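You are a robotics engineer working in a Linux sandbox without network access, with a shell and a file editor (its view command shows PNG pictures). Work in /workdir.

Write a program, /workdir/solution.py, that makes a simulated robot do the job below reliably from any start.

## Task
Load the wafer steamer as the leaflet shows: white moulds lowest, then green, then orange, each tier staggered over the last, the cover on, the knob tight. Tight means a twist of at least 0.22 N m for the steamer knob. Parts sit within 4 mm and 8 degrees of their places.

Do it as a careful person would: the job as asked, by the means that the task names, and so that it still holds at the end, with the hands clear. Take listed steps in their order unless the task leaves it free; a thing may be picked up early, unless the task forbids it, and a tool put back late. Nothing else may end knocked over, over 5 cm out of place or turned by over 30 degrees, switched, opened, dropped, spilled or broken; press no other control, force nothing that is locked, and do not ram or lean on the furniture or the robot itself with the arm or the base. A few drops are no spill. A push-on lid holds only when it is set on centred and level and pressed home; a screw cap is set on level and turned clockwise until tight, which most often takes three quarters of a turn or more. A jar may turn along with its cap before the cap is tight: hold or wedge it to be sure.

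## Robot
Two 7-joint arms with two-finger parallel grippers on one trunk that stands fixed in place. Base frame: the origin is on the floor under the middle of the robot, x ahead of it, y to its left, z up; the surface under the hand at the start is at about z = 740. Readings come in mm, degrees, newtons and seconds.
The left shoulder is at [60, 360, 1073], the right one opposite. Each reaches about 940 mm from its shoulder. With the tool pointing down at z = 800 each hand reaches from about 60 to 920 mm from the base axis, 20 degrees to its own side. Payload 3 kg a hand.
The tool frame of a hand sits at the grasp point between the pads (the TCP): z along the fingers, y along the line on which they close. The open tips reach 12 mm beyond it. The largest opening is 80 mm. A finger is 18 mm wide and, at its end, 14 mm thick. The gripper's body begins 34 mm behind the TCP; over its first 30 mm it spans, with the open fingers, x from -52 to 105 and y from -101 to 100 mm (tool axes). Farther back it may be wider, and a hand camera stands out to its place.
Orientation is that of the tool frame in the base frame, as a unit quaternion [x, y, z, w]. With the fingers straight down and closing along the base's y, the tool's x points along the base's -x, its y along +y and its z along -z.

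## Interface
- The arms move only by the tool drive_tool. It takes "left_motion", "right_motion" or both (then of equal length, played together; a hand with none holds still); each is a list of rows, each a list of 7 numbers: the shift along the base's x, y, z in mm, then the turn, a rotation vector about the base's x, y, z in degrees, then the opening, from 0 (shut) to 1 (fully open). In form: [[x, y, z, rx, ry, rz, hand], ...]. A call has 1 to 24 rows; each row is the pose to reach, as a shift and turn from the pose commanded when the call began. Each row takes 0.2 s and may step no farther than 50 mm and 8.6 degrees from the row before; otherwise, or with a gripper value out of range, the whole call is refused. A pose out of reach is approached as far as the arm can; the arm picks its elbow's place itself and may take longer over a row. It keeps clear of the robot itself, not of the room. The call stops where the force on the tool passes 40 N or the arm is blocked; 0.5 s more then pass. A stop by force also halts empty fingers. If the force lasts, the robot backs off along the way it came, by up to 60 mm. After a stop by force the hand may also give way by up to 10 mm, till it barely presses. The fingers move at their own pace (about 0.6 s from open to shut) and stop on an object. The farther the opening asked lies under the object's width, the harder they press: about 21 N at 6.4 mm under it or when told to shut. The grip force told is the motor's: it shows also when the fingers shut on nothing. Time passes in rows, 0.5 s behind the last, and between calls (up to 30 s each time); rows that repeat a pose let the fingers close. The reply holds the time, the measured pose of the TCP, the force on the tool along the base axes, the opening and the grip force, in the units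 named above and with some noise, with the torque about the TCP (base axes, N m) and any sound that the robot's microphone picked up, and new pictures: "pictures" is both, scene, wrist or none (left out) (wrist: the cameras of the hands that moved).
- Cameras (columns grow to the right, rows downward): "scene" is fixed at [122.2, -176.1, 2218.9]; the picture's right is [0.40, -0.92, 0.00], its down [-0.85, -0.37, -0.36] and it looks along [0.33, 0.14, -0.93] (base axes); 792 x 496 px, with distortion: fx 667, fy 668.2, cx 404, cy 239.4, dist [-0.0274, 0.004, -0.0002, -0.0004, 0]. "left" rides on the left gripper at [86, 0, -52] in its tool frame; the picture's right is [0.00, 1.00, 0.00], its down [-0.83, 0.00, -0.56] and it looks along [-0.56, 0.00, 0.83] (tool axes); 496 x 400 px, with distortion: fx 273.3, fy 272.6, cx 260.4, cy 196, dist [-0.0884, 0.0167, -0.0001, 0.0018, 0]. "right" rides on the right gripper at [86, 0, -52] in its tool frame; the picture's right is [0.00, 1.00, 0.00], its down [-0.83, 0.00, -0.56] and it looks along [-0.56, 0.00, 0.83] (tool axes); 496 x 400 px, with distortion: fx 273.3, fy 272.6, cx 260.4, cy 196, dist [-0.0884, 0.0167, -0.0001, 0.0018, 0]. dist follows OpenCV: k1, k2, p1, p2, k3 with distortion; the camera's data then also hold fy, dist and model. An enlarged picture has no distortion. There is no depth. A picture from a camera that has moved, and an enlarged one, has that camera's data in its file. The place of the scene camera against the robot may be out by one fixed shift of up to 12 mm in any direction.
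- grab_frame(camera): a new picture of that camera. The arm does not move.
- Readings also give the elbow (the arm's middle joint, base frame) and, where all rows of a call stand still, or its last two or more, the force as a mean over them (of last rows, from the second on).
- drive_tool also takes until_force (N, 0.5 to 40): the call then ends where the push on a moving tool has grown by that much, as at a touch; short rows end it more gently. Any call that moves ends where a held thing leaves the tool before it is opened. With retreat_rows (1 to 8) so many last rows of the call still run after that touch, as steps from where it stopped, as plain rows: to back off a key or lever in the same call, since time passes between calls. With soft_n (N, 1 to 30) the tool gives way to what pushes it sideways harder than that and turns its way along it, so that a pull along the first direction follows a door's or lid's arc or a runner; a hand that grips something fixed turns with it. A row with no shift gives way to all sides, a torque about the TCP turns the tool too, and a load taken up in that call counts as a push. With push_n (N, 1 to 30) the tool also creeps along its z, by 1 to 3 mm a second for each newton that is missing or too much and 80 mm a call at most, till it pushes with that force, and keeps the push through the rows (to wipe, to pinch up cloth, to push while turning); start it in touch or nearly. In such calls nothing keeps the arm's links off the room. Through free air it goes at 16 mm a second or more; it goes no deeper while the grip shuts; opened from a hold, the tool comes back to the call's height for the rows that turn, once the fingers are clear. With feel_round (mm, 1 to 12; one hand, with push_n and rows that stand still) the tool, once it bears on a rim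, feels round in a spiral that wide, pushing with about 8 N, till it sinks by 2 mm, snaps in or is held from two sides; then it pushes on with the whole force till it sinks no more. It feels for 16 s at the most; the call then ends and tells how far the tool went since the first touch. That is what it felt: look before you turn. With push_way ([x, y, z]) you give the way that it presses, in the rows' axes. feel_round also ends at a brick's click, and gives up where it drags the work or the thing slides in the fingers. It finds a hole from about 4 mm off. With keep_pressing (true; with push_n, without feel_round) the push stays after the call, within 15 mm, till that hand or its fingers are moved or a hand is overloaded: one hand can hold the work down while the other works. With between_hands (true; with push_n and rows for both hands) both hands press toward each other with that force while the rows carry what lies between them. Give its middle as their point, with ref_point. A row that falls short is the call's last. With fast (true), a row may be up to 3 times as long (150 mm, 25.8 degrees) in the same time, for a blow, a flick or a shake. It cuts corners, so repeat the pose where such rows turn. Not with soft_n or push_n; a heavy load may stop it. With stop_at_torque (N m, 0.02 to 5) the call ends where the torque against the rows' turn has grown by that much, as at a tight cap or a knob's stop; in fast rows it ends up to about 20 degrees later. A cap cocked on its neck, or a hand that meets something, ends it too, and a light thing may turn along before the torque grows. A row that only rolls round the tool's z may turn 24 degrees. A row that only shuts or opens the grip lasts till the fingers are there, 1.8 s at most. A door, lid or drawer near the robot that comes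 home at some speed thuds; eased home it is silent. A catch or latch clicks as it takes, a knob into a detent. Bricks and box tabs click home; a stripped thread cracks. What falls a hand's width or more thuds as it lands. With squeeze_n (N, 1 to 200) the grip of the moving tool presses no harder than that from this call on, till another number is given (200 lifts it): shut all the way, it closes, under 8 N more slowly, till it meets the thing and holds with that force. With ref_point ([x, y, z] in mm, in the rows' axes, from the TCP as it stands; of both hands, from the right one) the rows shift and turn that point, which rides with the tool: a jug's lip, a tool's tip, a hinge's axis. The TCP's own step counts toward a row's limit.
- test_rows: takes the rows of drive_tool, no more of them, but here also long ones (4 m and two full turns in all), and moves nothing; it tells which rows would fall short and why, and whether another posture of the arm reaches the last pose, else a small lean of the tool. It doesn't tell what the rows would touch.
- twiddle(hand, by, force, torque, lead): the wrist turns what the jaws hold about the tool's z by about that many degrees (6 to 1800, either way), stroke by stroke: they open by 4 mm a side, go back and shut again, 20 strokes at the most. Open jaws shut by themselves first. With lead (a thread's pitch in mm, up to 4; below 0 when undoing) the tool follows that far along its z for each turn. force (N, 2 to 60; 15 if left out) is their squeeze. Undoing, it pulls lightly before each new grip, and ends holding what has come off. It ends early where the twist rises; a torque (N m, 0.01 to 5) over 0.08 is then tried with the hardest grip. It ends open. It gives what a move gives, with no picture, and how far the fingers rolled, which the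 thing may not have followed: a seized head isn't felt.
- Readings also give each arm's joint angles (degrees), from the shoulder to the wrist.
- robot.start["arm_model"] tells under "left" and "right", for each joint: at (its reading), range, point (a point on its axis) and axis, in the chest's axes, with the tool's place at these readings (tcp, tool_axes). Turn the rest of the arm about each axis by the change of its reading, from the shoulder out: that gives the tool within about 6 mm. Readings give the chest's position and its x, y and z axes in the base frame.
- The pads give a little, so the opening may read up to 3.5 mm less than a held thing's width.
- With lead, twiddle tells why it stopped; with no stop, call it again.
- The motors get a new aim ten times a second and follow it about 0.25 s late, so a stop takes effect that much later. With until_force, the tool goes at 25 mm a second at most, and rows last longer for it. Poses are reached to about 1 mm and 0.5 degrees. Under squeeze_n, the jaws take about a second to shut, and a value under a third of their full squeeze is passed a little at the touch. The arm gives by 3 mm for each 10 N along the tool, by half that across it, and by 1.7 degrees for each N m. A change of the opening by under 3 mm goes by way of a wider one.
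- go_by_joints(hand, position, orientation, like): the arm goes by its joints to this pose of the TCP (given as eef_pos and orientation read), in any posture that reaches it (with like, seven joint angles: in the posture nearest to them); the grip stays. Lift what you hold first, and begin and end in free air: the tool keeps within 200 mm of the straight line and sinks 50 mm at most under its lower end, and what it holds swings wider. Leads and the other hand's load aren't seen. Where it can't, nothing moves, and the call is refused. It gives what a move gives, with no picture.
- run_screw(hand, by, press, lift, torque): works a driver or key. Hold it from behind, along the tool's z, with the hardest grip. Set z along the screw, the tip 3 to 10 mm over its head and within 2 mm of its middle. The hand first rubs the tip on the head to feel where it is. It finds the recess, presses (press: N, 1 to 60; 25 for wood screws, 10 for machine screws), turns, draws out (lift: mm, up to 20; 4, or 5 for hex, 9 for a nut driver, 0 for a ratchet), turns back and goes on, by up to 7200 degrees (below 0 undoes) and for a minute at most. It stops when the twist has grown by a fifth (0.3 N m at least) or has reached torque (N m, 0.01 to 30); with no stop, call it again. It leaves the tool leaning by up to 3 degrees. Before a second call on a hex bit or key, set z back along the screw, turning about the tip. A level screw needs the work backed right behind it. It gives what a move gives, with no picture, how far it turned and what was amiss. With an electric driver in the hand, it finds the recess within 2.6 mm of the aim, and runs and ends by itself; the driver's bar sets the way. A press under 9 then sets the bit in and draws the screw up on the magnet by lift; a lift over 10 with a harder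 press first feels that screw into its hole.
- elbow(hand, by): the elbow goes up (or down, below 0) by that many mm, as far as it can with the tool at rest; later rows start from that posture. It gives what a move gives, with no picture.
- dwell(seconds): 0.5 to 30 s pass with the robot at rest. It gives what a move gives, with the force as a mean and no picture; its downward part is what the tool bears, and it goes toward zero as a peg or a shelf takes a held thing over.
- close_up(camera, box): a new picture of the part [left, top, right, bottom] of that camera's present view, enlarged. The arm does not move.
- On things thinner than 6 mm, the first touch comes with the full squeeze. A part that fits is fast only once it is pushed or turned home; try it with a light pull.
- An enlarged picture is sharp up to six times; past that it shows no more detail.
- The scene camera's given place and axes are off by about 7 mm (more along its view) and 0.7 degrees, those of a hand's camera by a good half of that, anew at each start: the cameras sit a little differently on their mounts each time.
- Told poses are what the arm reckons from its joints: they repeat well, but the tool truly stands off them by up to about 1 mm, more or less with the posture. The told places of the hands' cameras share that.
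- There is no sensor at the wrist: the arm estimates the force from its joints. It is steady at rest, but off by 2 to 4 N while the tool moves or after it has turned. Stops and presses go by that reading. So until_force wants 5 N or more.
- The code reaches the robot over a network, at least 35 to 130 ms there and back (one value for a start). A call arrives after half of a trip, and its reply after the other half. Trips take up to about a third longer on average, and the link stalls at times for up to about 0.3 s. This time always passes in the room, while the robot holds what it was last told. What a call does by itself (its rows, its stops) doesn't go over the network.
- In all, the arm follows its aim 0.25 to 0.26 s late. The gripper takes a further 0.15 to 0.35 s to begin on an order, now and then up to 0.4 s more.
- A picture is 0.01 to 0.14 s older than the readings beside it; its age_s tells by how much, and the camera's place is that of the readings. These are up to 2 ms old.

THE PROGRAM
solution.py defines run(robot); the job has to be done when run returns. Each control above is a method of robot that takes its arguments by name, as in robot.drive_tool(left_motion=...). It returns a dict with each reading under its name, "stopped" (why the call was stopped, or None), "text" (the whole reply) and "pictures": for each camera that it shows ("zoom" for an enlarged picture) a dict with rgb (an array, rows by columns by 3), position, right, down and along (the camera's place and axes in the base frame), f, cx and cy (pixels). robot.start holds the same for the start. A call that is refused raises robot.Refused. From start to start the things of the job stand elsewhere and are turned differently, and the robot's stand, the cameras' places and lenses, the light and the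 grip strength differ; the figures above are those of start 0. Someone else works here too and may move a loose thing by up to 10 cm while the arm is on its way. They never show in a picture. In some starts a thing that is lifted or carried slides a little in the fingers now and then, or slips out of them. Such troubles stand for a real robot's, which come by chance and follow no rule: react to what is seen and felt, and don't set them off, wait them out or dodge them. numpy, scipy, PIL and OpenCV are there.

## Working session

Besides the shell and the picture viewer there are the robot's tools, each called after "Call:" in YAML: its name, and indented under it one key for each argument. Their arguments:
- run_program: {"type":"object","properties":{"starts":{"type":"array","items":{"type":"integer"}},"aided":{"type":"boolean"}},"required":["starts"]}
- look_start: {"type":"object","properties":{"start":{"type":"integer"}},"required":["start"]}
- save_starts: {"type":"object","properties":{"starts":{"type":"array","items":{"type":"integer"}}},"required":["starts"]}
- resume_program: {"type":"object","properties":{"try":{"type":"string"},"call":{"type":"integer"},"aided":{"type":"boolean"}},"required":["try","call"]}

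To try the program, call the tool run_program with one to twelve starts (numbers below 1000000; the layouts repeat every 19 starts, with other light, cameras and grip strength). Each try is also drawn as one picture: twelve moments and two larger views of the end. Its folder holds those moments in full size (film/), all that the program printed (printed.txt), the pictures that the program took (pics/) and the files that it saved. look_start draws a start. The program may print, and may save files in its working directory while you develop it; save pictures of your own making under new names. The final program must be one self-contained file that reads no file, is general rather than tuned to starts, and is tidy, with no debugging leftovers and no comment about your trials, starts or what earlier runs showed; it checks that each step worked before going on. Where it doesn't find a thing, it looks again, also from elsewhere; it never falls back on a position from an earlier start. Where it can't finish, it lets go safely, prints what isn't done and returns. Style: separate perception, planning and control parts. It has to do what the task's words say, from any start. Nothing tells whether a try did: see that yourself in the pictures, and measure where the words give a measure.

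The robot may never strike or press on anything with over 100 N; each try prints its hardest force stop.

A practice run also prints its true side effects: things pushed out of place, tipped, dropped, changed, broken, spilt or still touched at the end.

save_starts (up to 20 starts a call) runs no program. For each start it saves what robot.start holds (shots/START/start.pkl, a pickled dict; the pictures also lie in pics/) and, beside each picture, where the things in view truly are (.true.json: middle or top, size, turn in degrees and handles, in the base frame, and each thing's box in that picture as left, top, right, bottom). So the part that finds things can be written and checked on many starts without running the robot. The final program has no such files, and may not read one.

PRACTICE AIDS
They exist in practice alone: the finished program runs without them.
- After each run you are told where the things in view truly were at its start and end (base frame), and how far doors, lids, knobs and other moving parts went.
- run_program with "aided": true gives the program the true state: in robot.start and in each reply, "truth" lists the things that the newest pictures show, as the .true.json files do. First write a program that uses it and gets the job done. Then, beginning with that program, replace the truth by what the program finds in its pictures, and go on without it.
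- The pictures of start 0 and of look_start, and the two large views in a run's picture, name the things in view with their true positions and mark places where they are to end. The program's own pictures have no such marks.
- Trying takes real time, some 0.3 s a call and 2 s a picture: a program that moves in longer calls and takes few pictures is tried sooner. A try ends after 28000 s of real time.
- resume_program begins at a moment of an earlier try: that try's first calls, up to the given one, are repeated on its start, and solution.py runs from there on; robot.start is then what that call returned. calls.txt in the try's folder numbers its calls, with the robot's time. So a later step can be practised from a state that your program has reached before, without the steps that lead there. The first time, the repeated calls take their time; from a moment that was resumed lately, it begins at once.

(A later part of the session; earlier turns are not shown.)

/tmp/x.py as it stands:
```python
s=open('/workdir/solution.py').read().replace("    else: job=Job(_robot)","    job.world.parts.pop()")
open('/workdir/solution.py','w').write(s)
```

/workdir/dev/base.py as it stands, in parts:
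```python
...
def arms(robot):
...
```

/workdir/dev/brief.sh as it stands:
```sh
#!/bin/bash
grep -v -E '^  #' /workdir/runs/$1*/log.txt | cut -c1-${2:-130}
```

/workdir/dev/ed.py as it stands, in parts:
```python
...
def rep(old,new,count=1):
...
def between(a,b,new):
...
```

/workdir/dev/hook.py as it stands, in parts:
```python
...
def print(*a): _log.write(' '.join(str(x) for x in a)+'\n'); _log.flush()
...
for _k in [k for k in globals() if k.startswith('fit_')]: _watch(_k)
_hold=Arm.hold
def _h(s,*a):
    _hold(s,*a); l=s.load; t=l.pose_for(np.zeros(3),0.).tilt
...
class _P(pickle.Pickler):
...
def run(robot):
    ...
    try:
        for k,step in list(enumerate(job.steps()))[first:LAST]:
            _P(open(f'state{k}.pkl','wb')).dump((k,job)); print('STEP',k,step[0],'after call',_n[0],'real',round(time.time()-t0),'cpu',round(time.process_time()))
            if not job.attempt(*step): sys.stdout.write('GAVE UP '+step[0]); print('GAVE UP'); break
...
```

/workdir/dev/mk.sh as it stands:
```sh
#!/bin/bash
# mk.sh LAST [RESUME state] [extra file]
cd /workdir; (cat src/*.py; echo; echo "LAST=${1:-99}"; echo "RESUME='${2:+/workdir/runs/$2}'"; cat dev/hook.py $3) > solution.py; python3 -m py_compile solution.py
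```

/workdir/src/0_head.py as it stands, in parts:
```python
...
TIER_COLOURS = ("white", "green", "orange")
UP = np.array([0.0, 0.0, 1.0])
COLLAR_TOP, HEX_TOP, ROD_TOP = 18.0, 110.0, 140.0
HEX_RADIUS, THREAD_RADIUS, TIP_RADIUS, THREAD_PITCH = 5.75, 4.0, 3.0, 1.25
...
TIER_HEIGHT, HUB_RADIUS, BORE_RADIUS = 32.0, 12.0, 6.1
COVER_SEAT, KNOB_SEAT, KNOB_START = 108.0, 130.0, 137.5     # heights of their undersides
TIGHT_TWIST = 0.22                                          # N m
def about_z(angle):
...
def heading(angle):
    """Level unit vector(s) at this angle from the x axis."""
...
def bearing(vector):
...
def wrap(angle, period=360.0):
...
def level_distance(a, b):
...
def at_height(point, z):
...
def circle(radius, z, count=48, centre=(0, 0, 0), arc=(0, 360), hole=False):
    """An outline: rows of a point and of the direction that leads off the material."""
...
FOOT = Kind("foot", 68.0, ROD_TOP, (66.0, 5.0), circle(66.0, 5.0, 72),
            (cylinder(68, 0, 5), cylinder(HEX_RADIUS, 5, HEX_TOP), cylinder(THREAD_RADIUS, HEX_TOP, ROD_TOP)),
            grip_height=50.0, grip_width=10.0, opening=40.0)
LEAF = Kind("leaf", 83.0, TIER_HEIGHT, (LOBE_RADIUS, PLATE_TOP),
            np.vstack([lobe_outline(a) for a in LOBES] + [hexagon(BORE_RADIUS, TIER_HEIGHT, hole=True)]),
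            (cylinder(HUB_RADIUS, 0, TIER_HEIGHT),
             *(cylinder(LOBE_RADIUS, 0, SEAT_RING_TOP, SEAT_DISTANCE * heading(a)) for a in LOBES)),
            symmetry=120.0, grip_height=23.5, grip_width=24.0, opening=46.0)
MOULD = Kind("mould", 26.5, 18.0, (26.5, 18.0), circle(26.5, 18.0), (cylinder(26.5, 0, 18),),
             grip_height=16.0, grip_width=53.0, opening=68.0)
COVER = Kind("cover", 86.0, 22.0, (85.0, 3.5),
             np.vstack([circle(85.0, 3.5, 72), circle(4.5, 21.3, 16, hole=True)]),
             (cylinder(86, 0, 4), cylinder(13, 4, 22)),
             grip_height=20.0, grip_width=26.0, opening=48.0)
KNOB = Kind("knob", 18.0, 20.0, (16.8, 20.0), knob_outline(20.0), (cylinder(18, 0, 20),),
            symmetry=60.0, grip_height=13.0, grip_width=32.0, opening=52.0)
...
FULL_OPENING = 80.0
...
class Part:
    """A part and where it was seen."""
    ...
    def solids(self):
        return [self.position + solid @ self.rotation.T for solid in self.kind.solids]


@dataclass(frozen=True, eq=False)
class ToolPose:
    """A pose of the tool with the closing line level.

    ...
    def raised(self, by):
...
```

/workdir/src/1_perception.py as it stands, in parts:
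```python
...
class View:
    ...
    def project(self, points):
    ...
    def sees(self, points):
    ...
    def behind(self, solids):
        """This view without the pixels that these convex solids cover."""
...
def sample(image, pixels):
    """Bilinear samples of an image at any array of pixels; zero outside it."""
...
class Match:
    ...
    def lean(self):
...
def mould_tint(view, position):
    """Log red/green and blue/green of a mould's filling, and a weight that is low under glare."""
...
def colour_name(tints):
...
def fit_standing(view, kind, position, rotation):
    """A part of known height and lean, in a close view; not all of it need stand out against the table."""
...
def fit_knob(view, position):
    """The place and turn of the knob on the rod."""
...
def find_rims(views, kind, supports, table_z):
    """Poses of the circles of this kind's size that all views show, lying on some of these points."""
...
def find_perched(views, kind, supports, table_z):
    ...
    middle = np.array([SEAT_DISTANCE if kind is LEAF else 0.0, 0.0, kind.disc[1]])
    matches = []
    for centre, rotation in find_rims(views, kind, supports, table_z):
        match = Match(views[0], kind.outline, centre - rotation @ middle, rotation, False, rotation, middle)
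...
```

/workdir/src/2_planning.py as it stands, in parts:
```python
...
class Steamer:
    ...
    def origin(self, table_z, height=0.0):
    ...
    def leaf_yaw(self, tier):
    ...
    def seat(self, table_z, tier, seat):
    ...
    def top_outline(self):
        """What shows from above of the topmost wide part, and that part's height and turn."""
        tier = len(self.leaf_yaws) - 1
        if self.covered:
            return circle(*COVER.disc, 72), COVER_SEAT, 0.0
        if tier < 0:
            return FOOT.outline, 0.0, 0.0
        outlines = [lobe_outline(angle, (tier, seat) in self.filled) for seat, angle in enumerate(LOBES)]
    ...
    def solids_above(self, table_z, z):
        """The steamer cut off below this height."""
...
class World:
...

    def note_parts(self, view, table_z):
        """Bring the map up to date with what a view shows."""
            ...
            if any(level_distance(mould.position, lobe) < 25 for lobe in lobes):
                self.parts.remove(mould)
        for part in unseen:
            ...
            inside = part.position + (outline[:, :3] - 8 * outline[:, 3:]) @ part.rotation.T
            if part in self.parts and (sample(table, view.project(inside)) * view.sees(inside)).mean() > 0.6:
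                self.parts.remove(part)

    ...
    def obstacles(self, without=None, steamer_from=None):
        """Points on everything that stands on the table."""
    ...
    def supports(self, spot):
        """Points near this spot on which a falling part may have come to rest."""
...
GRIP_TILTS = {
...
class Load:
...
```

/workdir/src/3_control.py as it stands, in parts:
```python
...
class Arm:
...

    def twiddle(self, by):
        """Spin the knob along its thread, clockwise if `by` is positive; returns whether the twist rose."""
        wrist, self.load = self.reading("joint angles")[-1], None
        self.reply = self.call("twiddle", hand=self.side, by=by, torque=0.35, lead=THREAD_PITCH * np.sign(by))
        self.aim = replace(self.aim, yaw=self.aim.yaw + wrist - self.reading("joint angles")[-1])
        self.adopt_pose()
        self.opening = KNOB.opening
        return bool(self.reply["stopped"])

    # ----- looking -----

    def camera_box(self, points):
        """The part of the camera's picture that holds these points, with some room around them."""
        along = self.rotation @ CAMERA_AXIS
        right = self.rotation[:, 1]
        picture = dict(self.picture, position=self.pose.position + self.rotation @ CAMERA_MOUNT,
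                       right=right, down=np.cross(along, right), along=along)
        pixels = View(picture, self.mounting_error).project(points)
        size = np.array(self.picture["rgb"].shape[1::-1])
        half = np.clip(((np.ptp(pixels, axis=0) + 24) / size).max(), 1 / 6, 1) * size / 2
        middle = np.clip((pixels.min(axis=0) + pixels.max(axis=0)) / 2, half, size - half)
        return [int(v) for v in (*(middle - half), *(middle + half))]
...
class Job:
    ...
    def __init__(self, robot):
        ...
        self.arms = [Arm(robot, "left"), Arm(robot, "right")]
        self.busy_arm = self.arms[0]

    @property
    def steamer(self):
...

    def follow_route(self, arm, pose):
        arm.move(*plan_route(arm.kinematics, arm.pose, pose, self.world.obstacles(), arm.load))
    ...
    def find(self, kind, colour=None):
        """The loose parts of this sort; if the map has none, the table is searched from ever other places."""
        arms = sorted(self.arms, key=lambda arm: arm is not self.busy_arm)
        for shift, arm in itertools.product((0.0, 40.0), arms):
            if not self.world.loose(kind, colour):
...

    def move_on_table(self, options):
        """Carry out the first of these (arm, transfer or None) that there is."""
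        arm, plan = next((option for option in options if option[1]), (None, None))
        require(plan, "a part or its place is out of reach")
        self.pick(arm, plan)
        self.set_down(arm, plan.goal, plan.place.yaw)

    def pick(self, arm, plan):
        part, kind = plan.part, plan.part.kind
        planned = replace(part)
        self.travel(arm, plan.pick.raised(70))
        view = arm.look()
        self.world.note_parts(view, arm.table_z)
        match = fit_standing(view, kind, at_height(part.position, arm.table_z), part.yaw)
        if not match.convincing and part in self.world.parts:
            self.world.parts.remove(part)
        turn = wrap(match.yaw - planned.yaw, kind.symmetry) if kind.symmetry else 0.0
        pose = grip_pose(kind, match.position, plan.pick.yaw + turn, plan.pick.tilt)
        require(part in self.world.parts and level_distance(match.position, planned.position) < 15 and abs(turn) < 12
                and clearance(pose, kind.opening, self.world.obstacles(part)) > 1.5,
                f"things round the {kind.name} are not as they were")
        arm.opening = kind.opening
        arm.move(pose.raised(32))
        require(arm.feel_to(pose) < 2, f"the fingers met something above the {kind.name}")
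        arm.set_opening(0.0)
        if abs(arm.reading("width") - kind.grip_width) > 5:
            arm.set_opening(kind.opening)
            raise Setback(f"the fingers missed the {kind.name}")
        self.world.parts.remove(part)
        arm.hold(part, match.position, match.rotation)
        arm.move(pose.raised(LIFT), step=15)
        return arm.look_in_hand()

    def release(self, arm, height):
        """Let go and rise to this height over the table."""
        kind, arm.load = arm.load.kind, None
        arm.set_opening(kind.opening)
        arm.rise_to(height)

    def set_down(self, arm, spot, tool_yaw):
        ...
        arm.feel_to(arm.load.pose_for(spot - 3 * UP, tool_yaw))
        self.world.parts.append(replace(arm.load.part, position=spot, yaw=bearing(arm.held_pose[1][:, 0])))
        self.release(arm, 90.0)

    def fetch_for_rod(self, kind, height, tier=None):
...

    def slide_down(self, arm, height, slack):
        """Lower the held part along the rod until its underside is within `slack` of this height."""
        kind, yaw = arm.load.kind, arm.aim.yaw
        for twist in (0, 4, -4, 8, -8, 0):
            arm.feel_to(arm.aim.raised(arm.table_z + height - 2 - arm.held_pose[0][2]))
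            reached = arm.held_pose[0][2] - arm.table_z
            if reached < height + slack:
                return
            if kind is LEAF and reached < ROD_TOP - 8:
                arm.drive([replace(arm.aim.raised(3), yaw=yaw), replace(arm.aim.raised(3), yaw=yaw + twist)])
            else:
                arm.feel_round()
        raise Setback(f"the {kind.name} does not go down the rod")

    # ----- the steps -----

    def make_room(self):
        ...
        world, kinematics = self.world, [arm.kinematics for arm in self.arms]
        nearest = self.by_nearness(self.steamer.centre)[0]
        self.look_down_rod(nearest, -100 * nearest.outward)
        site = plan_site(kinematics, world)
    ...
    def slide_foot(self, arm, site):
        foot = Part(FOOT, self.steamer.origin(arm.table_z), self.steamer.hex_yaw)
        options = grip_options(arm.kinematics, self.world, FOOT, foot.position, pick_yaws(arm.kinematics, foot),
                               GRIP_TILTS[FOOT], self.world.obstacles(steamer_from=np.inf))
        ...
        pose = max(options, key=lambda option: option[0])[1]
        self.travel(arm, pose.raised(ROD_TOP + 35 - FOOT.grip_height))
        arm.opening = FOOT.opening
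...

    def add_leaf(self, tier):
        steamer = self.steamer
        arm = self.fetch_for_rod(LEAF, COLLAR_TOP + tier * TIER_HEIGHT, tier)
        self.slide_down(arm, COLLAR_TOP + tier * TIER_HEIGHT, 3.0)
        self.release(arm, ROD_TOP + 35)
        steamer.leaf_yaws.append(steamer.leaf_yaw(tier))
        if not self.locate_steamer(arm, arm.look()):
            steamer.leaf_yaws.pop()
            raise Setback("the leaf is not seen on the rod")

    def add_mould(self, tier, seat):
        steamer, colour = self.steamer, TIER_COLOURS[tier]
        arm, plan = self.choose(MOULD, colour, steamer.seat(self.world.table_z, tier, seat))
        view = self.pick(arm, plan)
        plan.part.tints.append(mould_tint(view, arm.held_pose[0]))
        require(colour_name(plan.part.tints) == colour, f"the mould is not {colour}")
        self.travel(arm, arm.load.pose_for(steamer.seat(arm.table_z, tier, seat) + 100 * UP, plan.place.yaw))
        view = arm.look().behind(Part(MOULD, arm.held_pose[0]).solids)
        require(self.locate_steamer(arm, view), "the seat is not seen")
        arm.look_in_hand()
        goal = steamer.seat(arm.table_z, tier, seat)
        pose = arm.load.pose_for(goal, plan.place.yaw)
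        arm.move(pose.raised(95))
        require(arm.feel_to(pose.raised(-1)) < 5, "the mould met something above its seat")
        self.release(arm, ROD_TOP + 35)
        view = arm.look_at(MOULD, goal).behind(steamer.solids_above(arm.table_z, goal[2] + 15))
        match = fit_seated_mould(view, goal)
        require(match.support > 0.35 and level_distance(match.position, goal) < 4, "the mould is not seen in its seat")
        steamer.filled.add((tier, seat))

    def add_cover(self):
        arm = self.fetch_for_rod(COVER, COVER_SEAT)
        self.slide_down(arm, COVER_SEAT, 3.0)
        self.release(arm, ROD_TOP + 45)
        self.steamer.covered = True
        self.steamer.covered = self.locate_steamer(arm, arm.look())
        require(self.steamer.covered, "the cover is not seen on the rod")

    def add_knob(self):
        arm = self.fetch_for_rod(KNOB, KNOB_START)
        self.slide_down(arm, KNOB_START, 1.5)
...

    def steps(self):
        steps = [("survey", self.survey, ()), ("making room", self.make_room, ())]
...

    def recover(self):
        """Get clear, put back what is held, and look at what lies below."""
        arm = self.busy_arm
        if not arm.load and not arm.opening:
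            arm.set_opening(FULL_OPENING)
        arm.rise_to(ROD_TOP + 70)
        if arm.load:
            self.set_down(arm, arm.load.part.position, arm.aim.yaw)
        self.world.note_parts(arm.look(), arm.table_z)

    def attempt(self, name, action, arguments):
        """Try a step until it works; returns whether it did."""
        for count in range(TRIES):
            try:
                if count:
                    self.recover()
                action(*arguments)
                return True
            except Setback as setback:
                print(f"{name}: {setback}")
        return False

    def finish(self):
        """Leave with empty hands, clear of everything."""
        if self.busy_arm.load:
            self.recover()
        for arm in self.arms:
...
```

View /tmp/m.png

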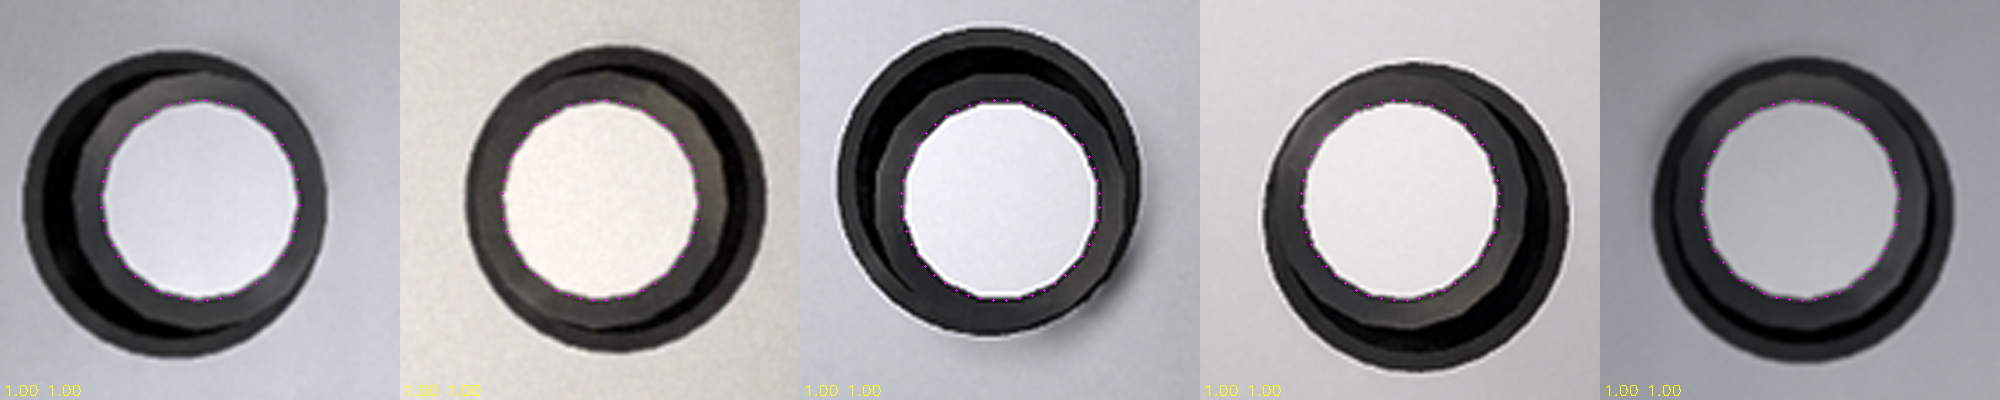

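```bash
cd /workdir && python3 - <<'E'
import sys; sys.path.insert(0,'dev')
from ed import *
rep('''            return circle(*COVER.disc, 72), COVER_SEAT, 0.0
        if tier < 0:
            return FOOT.outline, 0.0, 0.0''','''            return circle(*COVER.disc, 72), COVER_SEAT, None
        if tier < 0:
            return FOOT.outline, 0.0, None''')
rep("and that part's height and turn.","that part's height, and its turn unless it is round.")
rep('''        self.busy_arm = self.arms[0]
''','''        self.busy_arm = self.arms[0]
        self.taken = None       # the part that was picked up and has not been seen to arrive
''')
between('    def twiddle(self, by):','    # ----- looking -----','''    def twiddle(self, by):
        """Spin the knob clockwise down its thread, by this many degrees or until it meets the cover."""
        wrist, self.load = self.reading("joint angles")[-1], None
        self.reply = self.call("twiddle", hand=self.side, by=by, torque=0.2, lead=THREAD_PITCH)
        self.aim = replace(self.aim, yaw=self.aim.yaw + wrist - self.reading("joint angles")[-1])
        self.adopt_pose()
        self.opening = KNOB.opening

    def wring(self):
        """Turn the knob on by a little, pressing the steamer down so that it stays; returns the twist."""
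        self.set_opening(0.0)
        start, pressed = self.aim, self.aim.raised(-4)
        self.drive([between(start, pressed, share) for share in (0.4, 0.7, 1.0, 1.0)]
                   + [replace(pressed, yaw=pressed.yaw - turn) for turn in (3, 6, 9, 12)])
        strained = self.reading("wrist_torque")[2]
        self.set_opening(KNOB.opening)
        twist = strained - self.reading("wrist_torque")[2]
        self.move(replace(start, yaw=self.aim.yaw))
        return twist

''')
between('    def move_on_table(self, options):','    def release(self, arm, height):','''    def move_on_table(self, options):
        """Carry out the first of these (arm, transfer or None) that there is."""
        arm, plan = next((option for option in options if option[1]), (None, None))
        require(plan, "a part or its place is out of reach")
        self.pick(arm, plan.part, plan.pick)
        self.set_down(arm, plan.goal, plan.place.yaw)

    def pick(self, arm, part, pose):
        """Lift a part with about this grip; returns a view of it in the hand."""
        kind, planned, world = part.kind, replace(part), self.world
        self.travel(arm, pose.raised(70))
        view = arm.look()
        if not part.perched:
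            world.note_parts(view, arm.table_z)
            require(part in world.parts, f"the {kind.name} is no longer where it was")
            part.position = at_height(part.position, arm.table_z)
        match = fit_standing(view, kind, part.position, part.rotation)
        if not match.convincing:
            world.forget(part)
            raise Setback(f"the {kind.name} is not seen where it was")
        turn = wrap(match.yaw - planned.yaw, kind.symmetry) if kind.symmetry else 0.0
        pose = grip_pose(kind, replace(part, position=match.position).upright_position, pose.yaw + turn, pose.tilt)
        require(level_distance(match.position, planned.position) < 15 and abs(turn) < 12
                and clearance(pose, kind.opening, world.obstacles(part)) > 1.5,
                f"things round the {kind.name} are not as they were")
        arm.opening = kind.opening
        arm.move(pose.raised(32))
        require(arm.feel_to(pose) < 2, f"the fingers met something above the {kind.name}")
        arm.set_opening(0.0)
        if abs(arm.reading("width") - kind.grip_width) > 5:
            arm.set_opening(kind.opening)
            raise Setback(f"the fingers missed the {kind.name}")
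        world.forget(part)
        self.taken = part
        arm.hold(part, match.position, match.rotation)
        arm.move(pose.raised(LIFT), step=15)
        return arm.look_in_hand()

''')
rep('''        self.world.parts.append(replace(arm.load.part, position=spot, yaw=bearing(arm.held_pose[1][:, 0])))
        self.release(arm, 90.0)
''','''        self.world.parts.append(Part(arm.load.kind, spot, bearing(arm.held_pose[1][:, 0]), arm.load.part.tints))
        self.taken = None
        self.release(arm, 90.0)

    def put_aside(self, arm):
        plan = plan_put_aside(arm.kinematics, self.world, arm.load, arm.aim)
        require(plan, f"there is no room to put the {arm.load.kind.name} down")
        self.set_down(arm, *plan)

    def look_down_on(self, spot):
        """An arm and its two views of a spot, from a little apart."""
        for arm in self.busy_first():
            if pose := plan_view(arm.kinematics, self.world, at_height(spot, arm.table_z), 270.0,
                                 (20.0, 34.0, 10.0), arm.aim.yaw):
                views = []
                for shift in (-45.0, 45.0):
                    self.travel(arm, replace(pose, position=pose.position + shift * pose.rotation[:, 1]))
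                    views.append(arm.look())
                return arm, views
        raise Setback("no camera can be brought over the spot")

    def retrieve(self, goal=None, goal_yaw=None):
        """See that a part that was lost on its way stands on the table; returns True if it is at its goal instead."""
        part, world = self.taken, self.world
        if part is None:
            return False
        count, stop = len(world.loose(part.kind)), self.busy_arm.pose.position
        way_back = (part.position - stop) * min(1.0, 70.0 / (level_distance(part.position, stop) + 1.0))
        for spot in (stop + way_back, self.steamer.centre, part.position):
            arm, views = self.look_down_on(spot)
            if level_distance(spot, self.steamer.centre) < 150:
                self.locate_steamer(arm, views[0])
            sightings = find_perched(views, part.kind, world.supports(spot), arm.table_z)
            if fallen := next((s for s in sightings if not world.explains(s)), None):
                if goal is not None and fallen.is_at(goal, goal_yaw):
                    return True
                self.rescue(replace(fallen, tints=part.tints))
                break
            for view in views:
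                world.note_parts(view, arm.table_z)
            if len(world.loose(part.kind)) > count:
                break
        self.taken = None
        return False

    def rescue(self, part):
        for arm in self.busy_first():
            if pose := plan_rescue(arm.kinematics, self.world, part):
                self.pick(arm, part, pose)
                return self.put_aside(arm)
        raise Setback(f"the fallen {part.kind.name} cannot be gripped")
''')
rep('''        arms = sorted(self.arms, key=lambda arm: arm is not self.busy_arm)
        for shift, arm in itertools.product((0.0, 40.0), arms):''','''        for shift, arm in itertools.product((0.0, 40.0), self.busy_first()):''')
rep('''    def follow_route(self, arm, pose):''','''    def busy_first(self):
        return sorted(self.arms, key=lambda arm: arm is not self.busy_arm)

    def follow_route(self, arm, pose):''')
rep('''        self.pick(arm, plan)
        self.travel(arm, arm.load.pose_for(steamer.origin''','''        self.pick(arm, plan.part, plan.pick)
        self.travel(arm, arm.load.pose_for(steamer.origin''')
between('    def slide_down(self, arm, height, slack):','    # ----- the steps -----','''    def slide_down(self, arm, height, slack):
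        """Lower the held part along the rod until it rests with its underside within `slack` of this height."""
        kind, yaw = arm.load.kind, arm.aim.yaw
        for twist in (0, 4, -4, 8, -8, 0):
            arm.feel_to(arm.aim.raised(arm.table_z + height - 5.5 - arm.held_pose[0][2]))
            reached = arm.held_pose[0][2] - arm.table_z
            require(reached > height - 4, f"nothing bears the {kind.name}")
            if reached < height + slack:
                return
            if kind is LEAF and reached < ROD_TOP - 8:
                arm.drive([replace(arm.aim.raised(3), yaw=yaw), replace(arm.aim.raised(3), yaw=yaw + twist)])
            else:
                arm.feel_round()
        raise Setback(f"the {kind.name} does not go down the rod")

''')
rep('''        nearest = self.by_nearness(self.steamer.centre)[0]
        self.look_down_rod''','''        self.retrieve()
        nearest = self.by_nearness(self.steamer.centre)[0]
        self.look_down_rod''')
between('        options = grip_options(arm.kinematics, self.world, FOOT','        self.travel(arm, pose.raised(ROD_TOP + 35 - FOOT','''        pose = best_pose(grip_options(arm.kinematics, self.world, FOOT, foot.position, pick_yaws(arm.kinematics, foot),
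                                      GRIP_TILTS[FOOT], self.world.obstacles(steamer_from=np.inf)))
        require(pose, "the foot is out of reach")
''')
between('    def add_leaf(self, tier):','    def steps(self):','''    def add_leaf(self, tier):
        steamer, height = self.steamer, COLLAR_TOP + tier * TIER_HEIGHT
        if not self.retrieve(steamer.origin(self.world.table_z, height), steamer.leaf_yaw(tier)):
            arm = self.fetch_for_rod(LEAF, height, tier)
            self.slide_down(arm, height, 3.0)
            self.release(arm, ROD_TOP + 35)
            self.check_placed(arm, LEAF, steamer.origin(arm.table_z, height), steamer.leaf_yaw(tier))
        steamer.leaf_yaws.append(steamer.leaf_yaw(tier))

    def add_mould(self, tier, seat):
        steamer, colour = self.steamer, TIER_COLOURS[tier]
        if not self.retrieve(steamer.seat(self.world.table_z, tier, seat)):
            arm, plan = self.choose(MOULD, colour, steamer.seat(self.world.table_z, tier, seat))
            view = self.pick(arm, plan.part, plan.pick)
            plan.part.tints.append(mould_tint(view, arm.held_pose[0]))
            require(colour_name(plan.part.tints) == colour, f"the mould is not {colour}")
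            self.travel(arm, arm.load.pose_for(plan.goal + 100 * UP, plan.place.yaw))
            require(self.locate_steamer(arm, arm.look().behind(Part(MOULD, arm.held_pose[0]).solids)),
                    "the seat is not seen")
            goal = steamer.seat(arm.table_z, tier, seat)
            require(level_distance(goal, plan.goal) < 12, "the seat has moved")
            arm.look_in_hand()
            pose = arm.load.pose_for(goal, plan.place.yaw)
            arm.move(pose.raised(95))
            require(arm.feel_to(pose.raised(-1)) < 5, "the mould met something above its seat")
            self.release(arm, ROD_TOP + 35)
            self.check_placed(arm, MOULD, goal)
        steamer.filled.add((tier, seat))

    def add_cover(self):
        if not self.retrieve(self.steamer.origin(self.world.table_z, COVER_SEAT)):
            arm = self.fetch_for_rod(COVER, COVER_SEAT)
            self.slide_down(arm, COVER_SEAT, 3.0)
            self.release(arm, ROD_TOP + 45)
            self.check_placed(arm, COVER, self.steamer.origin(arm.table_z, COVER_SEAT))
        self.steamer.covered = True

    def check_placed(self, arm, kind, goal, yaw=0.0):
        view = arm.look_at(kind, goal)
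        if kind is MOULD:
            view = view.behind(self.steamer.solids_above(arm.table_z, goal[2] + 15))
        match = fit_standing(view, kind, goal, about_z(yaw))
        least = 0.35 if kind is MOULD else 0.5      # a steel rim hardly stands out from a steel leaf
        require(match.support > least and level_distance(match.position, goal) < 4
                and abs(wrap(match.yaw - yaw)) < 8, f"the {kind.name} is not seen in its place")

    def add_knob(self):
        if not self.retrieve(self.steamer.origin(self.world.table_z, KNOB_START)):
            arm = self.fetch_for_rod(KNOB, KNOB_START)
            self.slide_down(arm, KNOB_START, 1.5)
            arm.twiddle(360.0)
            self.centre_on_knob(arm)
        self.steamer.knob_on = True

    def centre_on_knob(self, arm):
        """Bring the open fingers round the knob, each pad across two lobes; returns its gap to the cover."""
        expected = self.steamer.origin(arm.table_z, (KNOB_SEAT + KNOB_START) / 2)
        if np.linalg.norm(arm.pose.position - expected) > 30:
            self.sight_steamer(arm, arm.aim.yaw)
            expected = at_height(self.steamer.centre, expected[2])
            pose = best_pose(grip_options(arm.kinematics, self.world, KNOB, expected, tool_yaws(arm.kinematics),
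                                          GRIP_TILTS[KNOB], self.world.obstacles(steamer_from=np.inf)))
            require(pose, "the knob is out of reach")
            self.travel(arm, pose.raised(30))
        match = fit_knob(arm.look_at(KNOB, expected), expected)
        require(match.support > 0.6, "the knob is not seen on the rod")
        self.steamer.centre = match.position
        yaw = arm.aim.yaw + (25 if arm.reading("joint angles")[-1] > 90 else 0)
        arm.opening = KNOB.opening
        arm.move(grip_pose(KNOB, match.position, yaw + wrap(match.yaw - yaw, KNOB.symmetry), 0.0))
        return match.position[2] - arm.table_z - KNOB_SEAT

    def tighten_knob(self):
        """Spin the knob down, then wring it until the twists read clearly over what is asked."""
        arm, loose, surplus = self.busy_arm, False, 0.0
        for _ in range(16):
            gap = self.centre_on_knob(arm)
            if loose or gap > 1.2:
                arm.twiddle(float(np.clip(360 * gap / THREAD_PITCH + 150, 180, 1080)))
                loose = False
                continue
            twist = arm.wring()
            loose = twist < TIGHT_TWIST / 2
            surplus = max(0.0, surplus + twist - TIGHT_TWIST)
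            if surplus > TIGHT_TWIST:
                return arm.rise_to(ROD_TOP + 70)
        raise Setback("the knob does not get tight")

''')
between('    def recover(self):','    def finish(self):','''    def recover(self):
        """Get clear and put down what is held."""
        arm = self.busy_arm
        if not arm.load and not arm.opening:
            arm.set_opening(FULL_OPENING / 2)
        arm.rise_to(ROD_TOP + 70)
        if arm.load:
            self.put_aside(arm)
        elif not self.taken:
            arm.opening = FULL_OPENING
            self.world.note_parts(arm.look(), arm.table_z)

    def attempt(self, name, action, arguments):
        """Try a step until it works; returns whether it did."""
        for count in range(TRIES):
            try:
                if count:
                    self.recover()
                action(*arguments)
                self.taken = None
                return True
            except Setback as setback:
                print(f"{name}: {setback}")
        return False

''')
rep('''    def note_parts(self, view, table_z):''','''    def forget(self, part):
        self.parts = [other for other in self.parts if other is not part]

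    def note_parts(self, view, table_z):''')
rep('''            if part in self.parts and (sample(table, view.project(inside)) * view.sees(inside)).mean() > 0.6:
                self.parts.remove(part)''','''            if (sample(table, view.project(inside)) * view.sees(inside)).mean() > 0.6:
                self.forget(part)''')
rep('self.parts.remove(mould)','self.forget(mould)')
rep('''        return [self.position + solid @ self.rotation.T for solid in self.kind.solids]
''','''        return [self.position + solid @ self.rotation.T for solid in self.kind.solids]

    def is_at(self, position, yaw=None):
        return (level_distance(self.position, position) < 3 and abs(self.position[2] - position[2]) < 4
                and np.linalg.norm(self.lean) < 6 and (yaw is None or abs(wrap(self.yaw - yaw, self.kind.symmetry)) < 8))
''')
rep('''    matches = []
    for centre, rotation in find_rims(views, kind, supports, table_z):''','''    matches = []
    for centre, rotation in find_rims(views, kind, supports, table_z) if len(supports) else ():''')
E
python3 - <<'E'
s=open('/workdir/dev/hook.py').read()
s=s.replace("_hold=Arm.hold\n","""_fp=find_perched
def find_perched(views,kind,supports,z):
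    t=time.process_time(); r=_fp(views,kind,supports,z); w=_job[0].world
    _P(open(f'fits/{_pic[0]:03d}_perched.pk','wb')).dump(([(dict(v.picture,rgb=np.asarray(v.picture['rgb'],'u1')),v.position,v.axes,np.packbits(v.clear>0)) for v in views],kind,supports,z,w))
    print('  PERCHED',_pic[0],kind.name,f'{time.process_time()-t:.0f}s',[(p.position.round(1).tolist(),np.round(p.lean[:2]).tolist(),w.explains(p)) for p in r if not w.explains(p)][:3],'explained',sum(w.explains(p) for p in r))
    return r
_job=[None]
_wr=Arm.wring
def _w(s):
    t=_wr(s); print('  TWIST',round(t,2)); return t
Arm.wring=_w
_hold=Arm.hold
""").replace("    try:\n        for k,step in list","    _job[0]=job; job.__dict__.setdefault('taken',None)\n    try:\n        for k,step in list")
open('/workdir/dev/hook.py','w').write(s)
E
cat > dev/e5.py <<'E'
def extra(job,robot):
    """practice only: let parts fall onto others, then retrieve them"""
    w=job.world; rng=np.random.default_rng(int(os.environ.get('SEED',SEED)))
    for kind,onto,off,height in DROPS:
        try:
            targets=[w.steamer.centre] if onto is FOOT else [p.position for p in w.loose(onto)]
            target=targets[rng.integers(len(targets))]
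            spot=at_height(target+off*heading(rng.uniform(0,360)),w.table_z)
            parts=sorted([p for p in w.loose(kind) if level_distance(p.position,target)>5],key=lambda p:level_distance(p.position,spot)+rng.uniform(0,200))
            free=spare_spots(w,kind.radius,spot)[0]
            arm,plan=next((a,t) for p in parts for a in job.by_nearness(spot) if (t:=plan_transfer(a.kinematics,w,p,free)))
            print('DROP',kind.name,'onto',onto.name,off,spot,'call',_n[0])
            job.pick(arm,plan.part,plan.pick)
            pose=arm.load.pose_for(spot+height*UP,plan.place.yaw)
            if onto is FOOT:
                pose=best_pose(grip_options(arm.kinematics,w,kind,spot+height*UP,tool_yaws(arm.kinematics),[arm.load.tilt],w.obstacles())) or pose.raised(100)
            job.travel(arm,pose); arm.load=None; arm.set_opening(FULL_OPENING); job.recover()
            print('RESULT',job.attempt('retrieve',job.retrieve,()),[len(w.loose(k)) for k in (MOULD,LEAF,COVER,KNOB)]); job.taken=None
        except (Setback,StopIteration) as e: print('DROP SETBACK',repr(e)); job.attempt('r',lambda:(job.recover(),job.retrieve()),())
E
(echo "SEED=1; DROPS=[(MOULD,COVER,45,45),(MOULD,MOULD,15,45),(MOULD,MOULD,32,45),(MOULD,LEAF,38,50),(MOULD,FOOT,62,70),(KNOB,MOULD,20,45),(LEAF,LEAF,100,50),(MOULD,COVER,25,45)]"; cat dev/e5.py) > /tmp/x.py; dev/mk.sh 4 019_start4/state3.pkl /tmp/x.py; grep STEP runs/019_start4/log.txt | head -5
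```

```text
STEP 0 survey after call 0 real 0 cpu 0
STEP 1 making room after call 38 real 162 cpu 34
STEP 2 leaf 1 after call 43 real 186 cpu 37
STEP 3 white mould 1 after call 62 real 234 cpu 40
STEP 4 white mould 2 after call 80 real 274 cpu 43
```

Call:
resume_program:
  try: "019_start4"
  call: 62
  aided: true

```text
start 4: the program ran to its end; ended at 501 s after 177 calls; force stops 0; side effects: none; picture: runs/021_start4/film.png
truly, at the start (base frame, mm): steamer foot middle [666.0, 103.0, 810.0], turned -94.0 degrees; steamer leaf middle [538.0, 318.0, 756.0], turned 1.0 degrees; white sago mould middle [538.0, 38.0, 749.0], turned 63.0 degrees; white sago mould middle [567.0, -196.0, 749.0], turned -104.0 degrees; white sago mould middle [476.0, -213.0, 749.0], turned 73.0 degrees; steamer leaf middle [742.0, 317.0, 756.0], turned -56.0 degrees; green sago mould middle [494.0, -95.0, 749.0], turned -96.0 degrees; green sago mould middle [572.0, -62.0, 749.0], turned -167.0 degrees; green sago mould middle [766.0, -307.0, 749.0], turned -164.0 degrees; steamer leaf middle [562.0, 541.0, 756.0], turned 117.0 degrees; orange sago mould middle [545.0, -380.0, 749.0], turned -142.0 degrees; orange sago mould middle [655.0, -279.0, 749.0], turned 30.0 degrees; orange sago mould middle [662.0, -373.0, 749.0], turned -62.0 degrees; drip cover middle [735.0, -77.0, 751.0], turned -87.0 degrees; steamer knob middle [498.0, 175.0, 750.0], turned 11.0 degrees
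truly, at the end (base frame, mm): steamer foot middle [666.0, 103.0, 810.0], turned -94.0 degrees; steamer leaf middle [538.0, 318.0, 756.0], turned 1.0 degrees; white sago mould middle [716.0, 99.0, 769.0], turned 63.0 degrees; white sago mould middle [738.0, 138.0, 765.0], turned 133.0 degrees; white sago mould middle [476.0, -213.0, 749.0], turned 73.0 degrees; steamer leaf middle [659.0, 93.0, 775.0], turned -34.0 degrees; green sago mould middle [701.0, 320.0, 749.0], turned -101.0 degrees; green sago mould middle [599.0, -120.0, 749.0], turned -115.0 degrees; green sago mould middle [766.0, -307.0, 749.0], turned -164.0 degrees; steamer leaf middle [562.0, 541.0, 756.0], turned 117.0 degrees; orange sago mould middle [544.0, -381.0, 749.0], turned -142.0 degrees; orange sago mould middle [619.0, -301.0, 749.0], turned -158.0 degrees; orange sago mould middle [518.0, -299.0, 749.0], turned -32.0 degrees; drip cover middle [735.0, -77.0, 751.0], turned -87.0 degrees; steamer knob middle [498.0, 175.0, 750.0], turned 11.0 degrees
```

```bash
cd /workdir; dev/brief.sh 021 200 | grep -v HOLD
```

```text
STEP 3 white mould 1 after call 0 real 0 cpu 1
  FIT 1 fit_standing [538.7   36.72 738.02] yaw 0.0 lean [0. 0.] sup 1.00 vis 1.00
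  FIT 2 fit_close [537.99  36.77 783.78] yaw -0.0 lean [-0.17 -0.17] sup 0.90 vis 1.00
  FIT 3 fit_level [667.13 102.66 756.02] yaw -4.3 lean [0. 0.] sup 0.88 vis 0.91
  FIT 4 fit_close [717.29  98.81 860.09] yaw 0.1 lean [ 0.11 -0.17] sup 0.90 vis 1.00
  FIT 5 fit_standing [717.67  99.31 759.36] yaw 0.0 lean [-0.14  0.06] sup 0.77 vis 1.00
END after call 18 real 45
DROP mould onto cover 45 [690.98 -81.81 739.38] call 18
  FIT 6 fit_standing [572.39 -62.43 740.75] yaw 0.0 lean [0. 0.] sup 1.00 vis 1.00
  FIT 7 fit_close [572.95 -63.8  786.28] yaw 0.0 lean [ 0.08 -0.21] sup 0.87 vis 1.00
  PERCHED 9 mould 6s [([682.6, -84.0, 743.1], [-1.0, -20.0], False), ([677.9, -88.4, 745.6], [-18.0, -7.0], False), ([644.7, 131.9, 763.5], [-3.0, -8.0], False)] explained 6
  FIT 10 fit_standing [677.98 -83.95 743.21] yaw 0.9 lean [-19.43   0.82] sup 0.36 vis 1.00
retrieve: the mould is not seen where it was
  PERCHED 12 mould 6s [([676.6, -83.5, 747.4], [1.0, 2.0], False), ([478.4, -211.8, 746.2], [-1.0, 1.0], False), ([478.4, -211.8, 746.3], [-1.0, 1.0], False)] explained 12
  FIT 13 fit_standing [676.8  -84.23 747.49] yaw -0.0 lean [ 1.54 -1.47] sup 0.71 vis 1.00
  FIT 14 fit_close [677.49 -85.03 792.02] yaw -0.0 lean [-2.39 -0.82] sup 0.83 vis 1.00
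RESULT True [8, 2, 1, 1]
DROP mould onto mould 15 [ 545.85 -395.91  739.38] call 53
  FIT 15 fit_standing [ 661.98 -373.34  740.75] yaw 0.0 lean [0. 0.] sup 1.00 vis 1.00
  FIT 16 fit_close [ 661.31 -374.2   786.13] yaw -0.0 lean [-0.05 -0.08] sup 0.86 vis 1.00
  PERCHED 18 mould 7s [([547.0, -401.6, 758.9], [1.0, 1.0], False), ([549.2, -403.7, 760.9], [-8.0, -2.0], False), ([548.5, -400.2, 757.8], [4.0, -3.0], False)] explained 7
  FIT 19 fit_standing [ 547.05 -401.44  758.91] yaw -0.0 lean [ 1.03 -0.79] sup 0.96 vis 1.00
  FIT 20 fit_close [ 548.47 -401.31  804.33] yaw -0.1 lean [0.11 0.07] sup 0.88 vis 1.00
RESULT True [8, 2, 1, 1]
DROP mould onto mould 32 [ 554.75 -350.28  739.38] call 81
  FIT 21 fit_standing [ 655.17 -279.49  740.75] yaw 0.0 lean [0. 0.] sup 1.00 vis 1.00
  FIT 22 fit_close [ 655.64 -281.14  786.89] yaw 0.0 lean [-0.35  0.19] sup 0.93 vis 1.00
  PERCHED 24 mould 8s [([583.2, -365.9, 747.4], [-11.0, 27.0], False), ([585.6, -368.1, 744.8], [-17.0, 7.0], False), ([598.5, -125.6, 743.7], [-5.0, 1.0], False)] explained 7
  FIT 25 fit_standing [ 584.04 -365.05  747.46] yaw -3.0 lean [25.55 10.86] sup 0.80 vis 1.00
  FIT 26 fit_close [ 583.57 -366.48  796.14] yaw -2.7 lean [22.26 10.51] sup 0.79 vis 1.00
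RESULT True [8, 2, 1, 1]
DROP mould onto leaf 38 [531.46 367.7  739.38] call 108
  FIT 27 fit_standing [494.24 -96.03 738.02] yaw 0.0 lean [0. 0.] sup 1.00 vis 1.00
  FIT 28 fit_close [493.46 -96.16 783.65] yaw -0.0 lean [-0.28 -0.13] sup 0.87 vis 1.00
  PERCHED 30 mould 8s [([534.2, 371.4, 740.7], [-4.0, -5.0], False), ([533.6, 371.5, 741.5], [0.0, -1.0], False), ([534.4, 371.5, 740.3], [-4.0, -6.0], False)] explained 4
  FIT 31 fit_standing [536.01 368.97 740.9 ] yaw 0.2 lean [-5.16  4.02] sup 0.78 vis 1.00
  FIT 32 fit_close [532.42 370.93 791.38] yaw 0.0 lean [-0.18  0.  ] sup 0.90 vis 1.00
RESULT True [8, 2, 1, 1]
DROP mould onto foot 62 [727.22 117.93 739.38] call 136
  FIT 33 fit_standing [ 567.9  -196.66  738.02] yaw 0.0 lean [0. 0.] sup 1.00 vis 1.00
  FIT 34 fit_close [ 567.38 -197.52  784.73] yaw 0.1 lean [-0.18 -0.07] sup 0.89 vis 1.00
  FIT 36 fit_level [666.47 103.17 756.02] yaw -4.4 lean [0. 0.] sup 0.71 vis 0.89
  PERCHED 36 mould 9s [([646.1, 143.8, 752.7], [-3.0, 6.0], False), ([644.4, 156.6, 736.3], [19.0, 2.0], False), ([635.6, 55.4, 759.3], [-20.0, 22.0], False)] explained 10
retrieve: the fallen mould cannot be gripped
  PERCHED 38 mould 7s [([639.4, 56.9, 751.6], [1.0, 2.0], False), ([598.1, -126.2, 740.6], [-23.0, 5.0], False), ([638.0, 57.8, 771.7], [59.0, 11.0], False)] explained 7
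retrieve: the fallen mould cannot be gripped
  PERCHED 40 mould 7s [([471.5, -217.8, 729.7], [-10.0, 3.0], False), ([599.6, -124.1, 747.5], [-1.0, 1.0], False), ([604.4, -116.7, 732.0], [6.0, -12.0], False)] explained 7
retrieve: the left arm was held up: out of reach
retrieve: the left arm was held up: out of reach
retrieve: the left arm was held up: out of reach
retrieve: the left arm was held up: out of reach
RESULT False [7, 2, 1, 1]
DROP knob onto mould 20 [ 579.94 -120.99  739.38] call 169
DROP SETBACK Setback('the left arm was held up: out of reach')
DROP leaf onto leaf 100 [611.22 615.48 739.38] call 172
DROP SETBACK Setback('the left arm was held up: out of reach')
DROP mould onto cover 25 [729.75 -97.78 739.38] call 175
DROP SETBACK Setback('the left arm was held up: out of reach')
```

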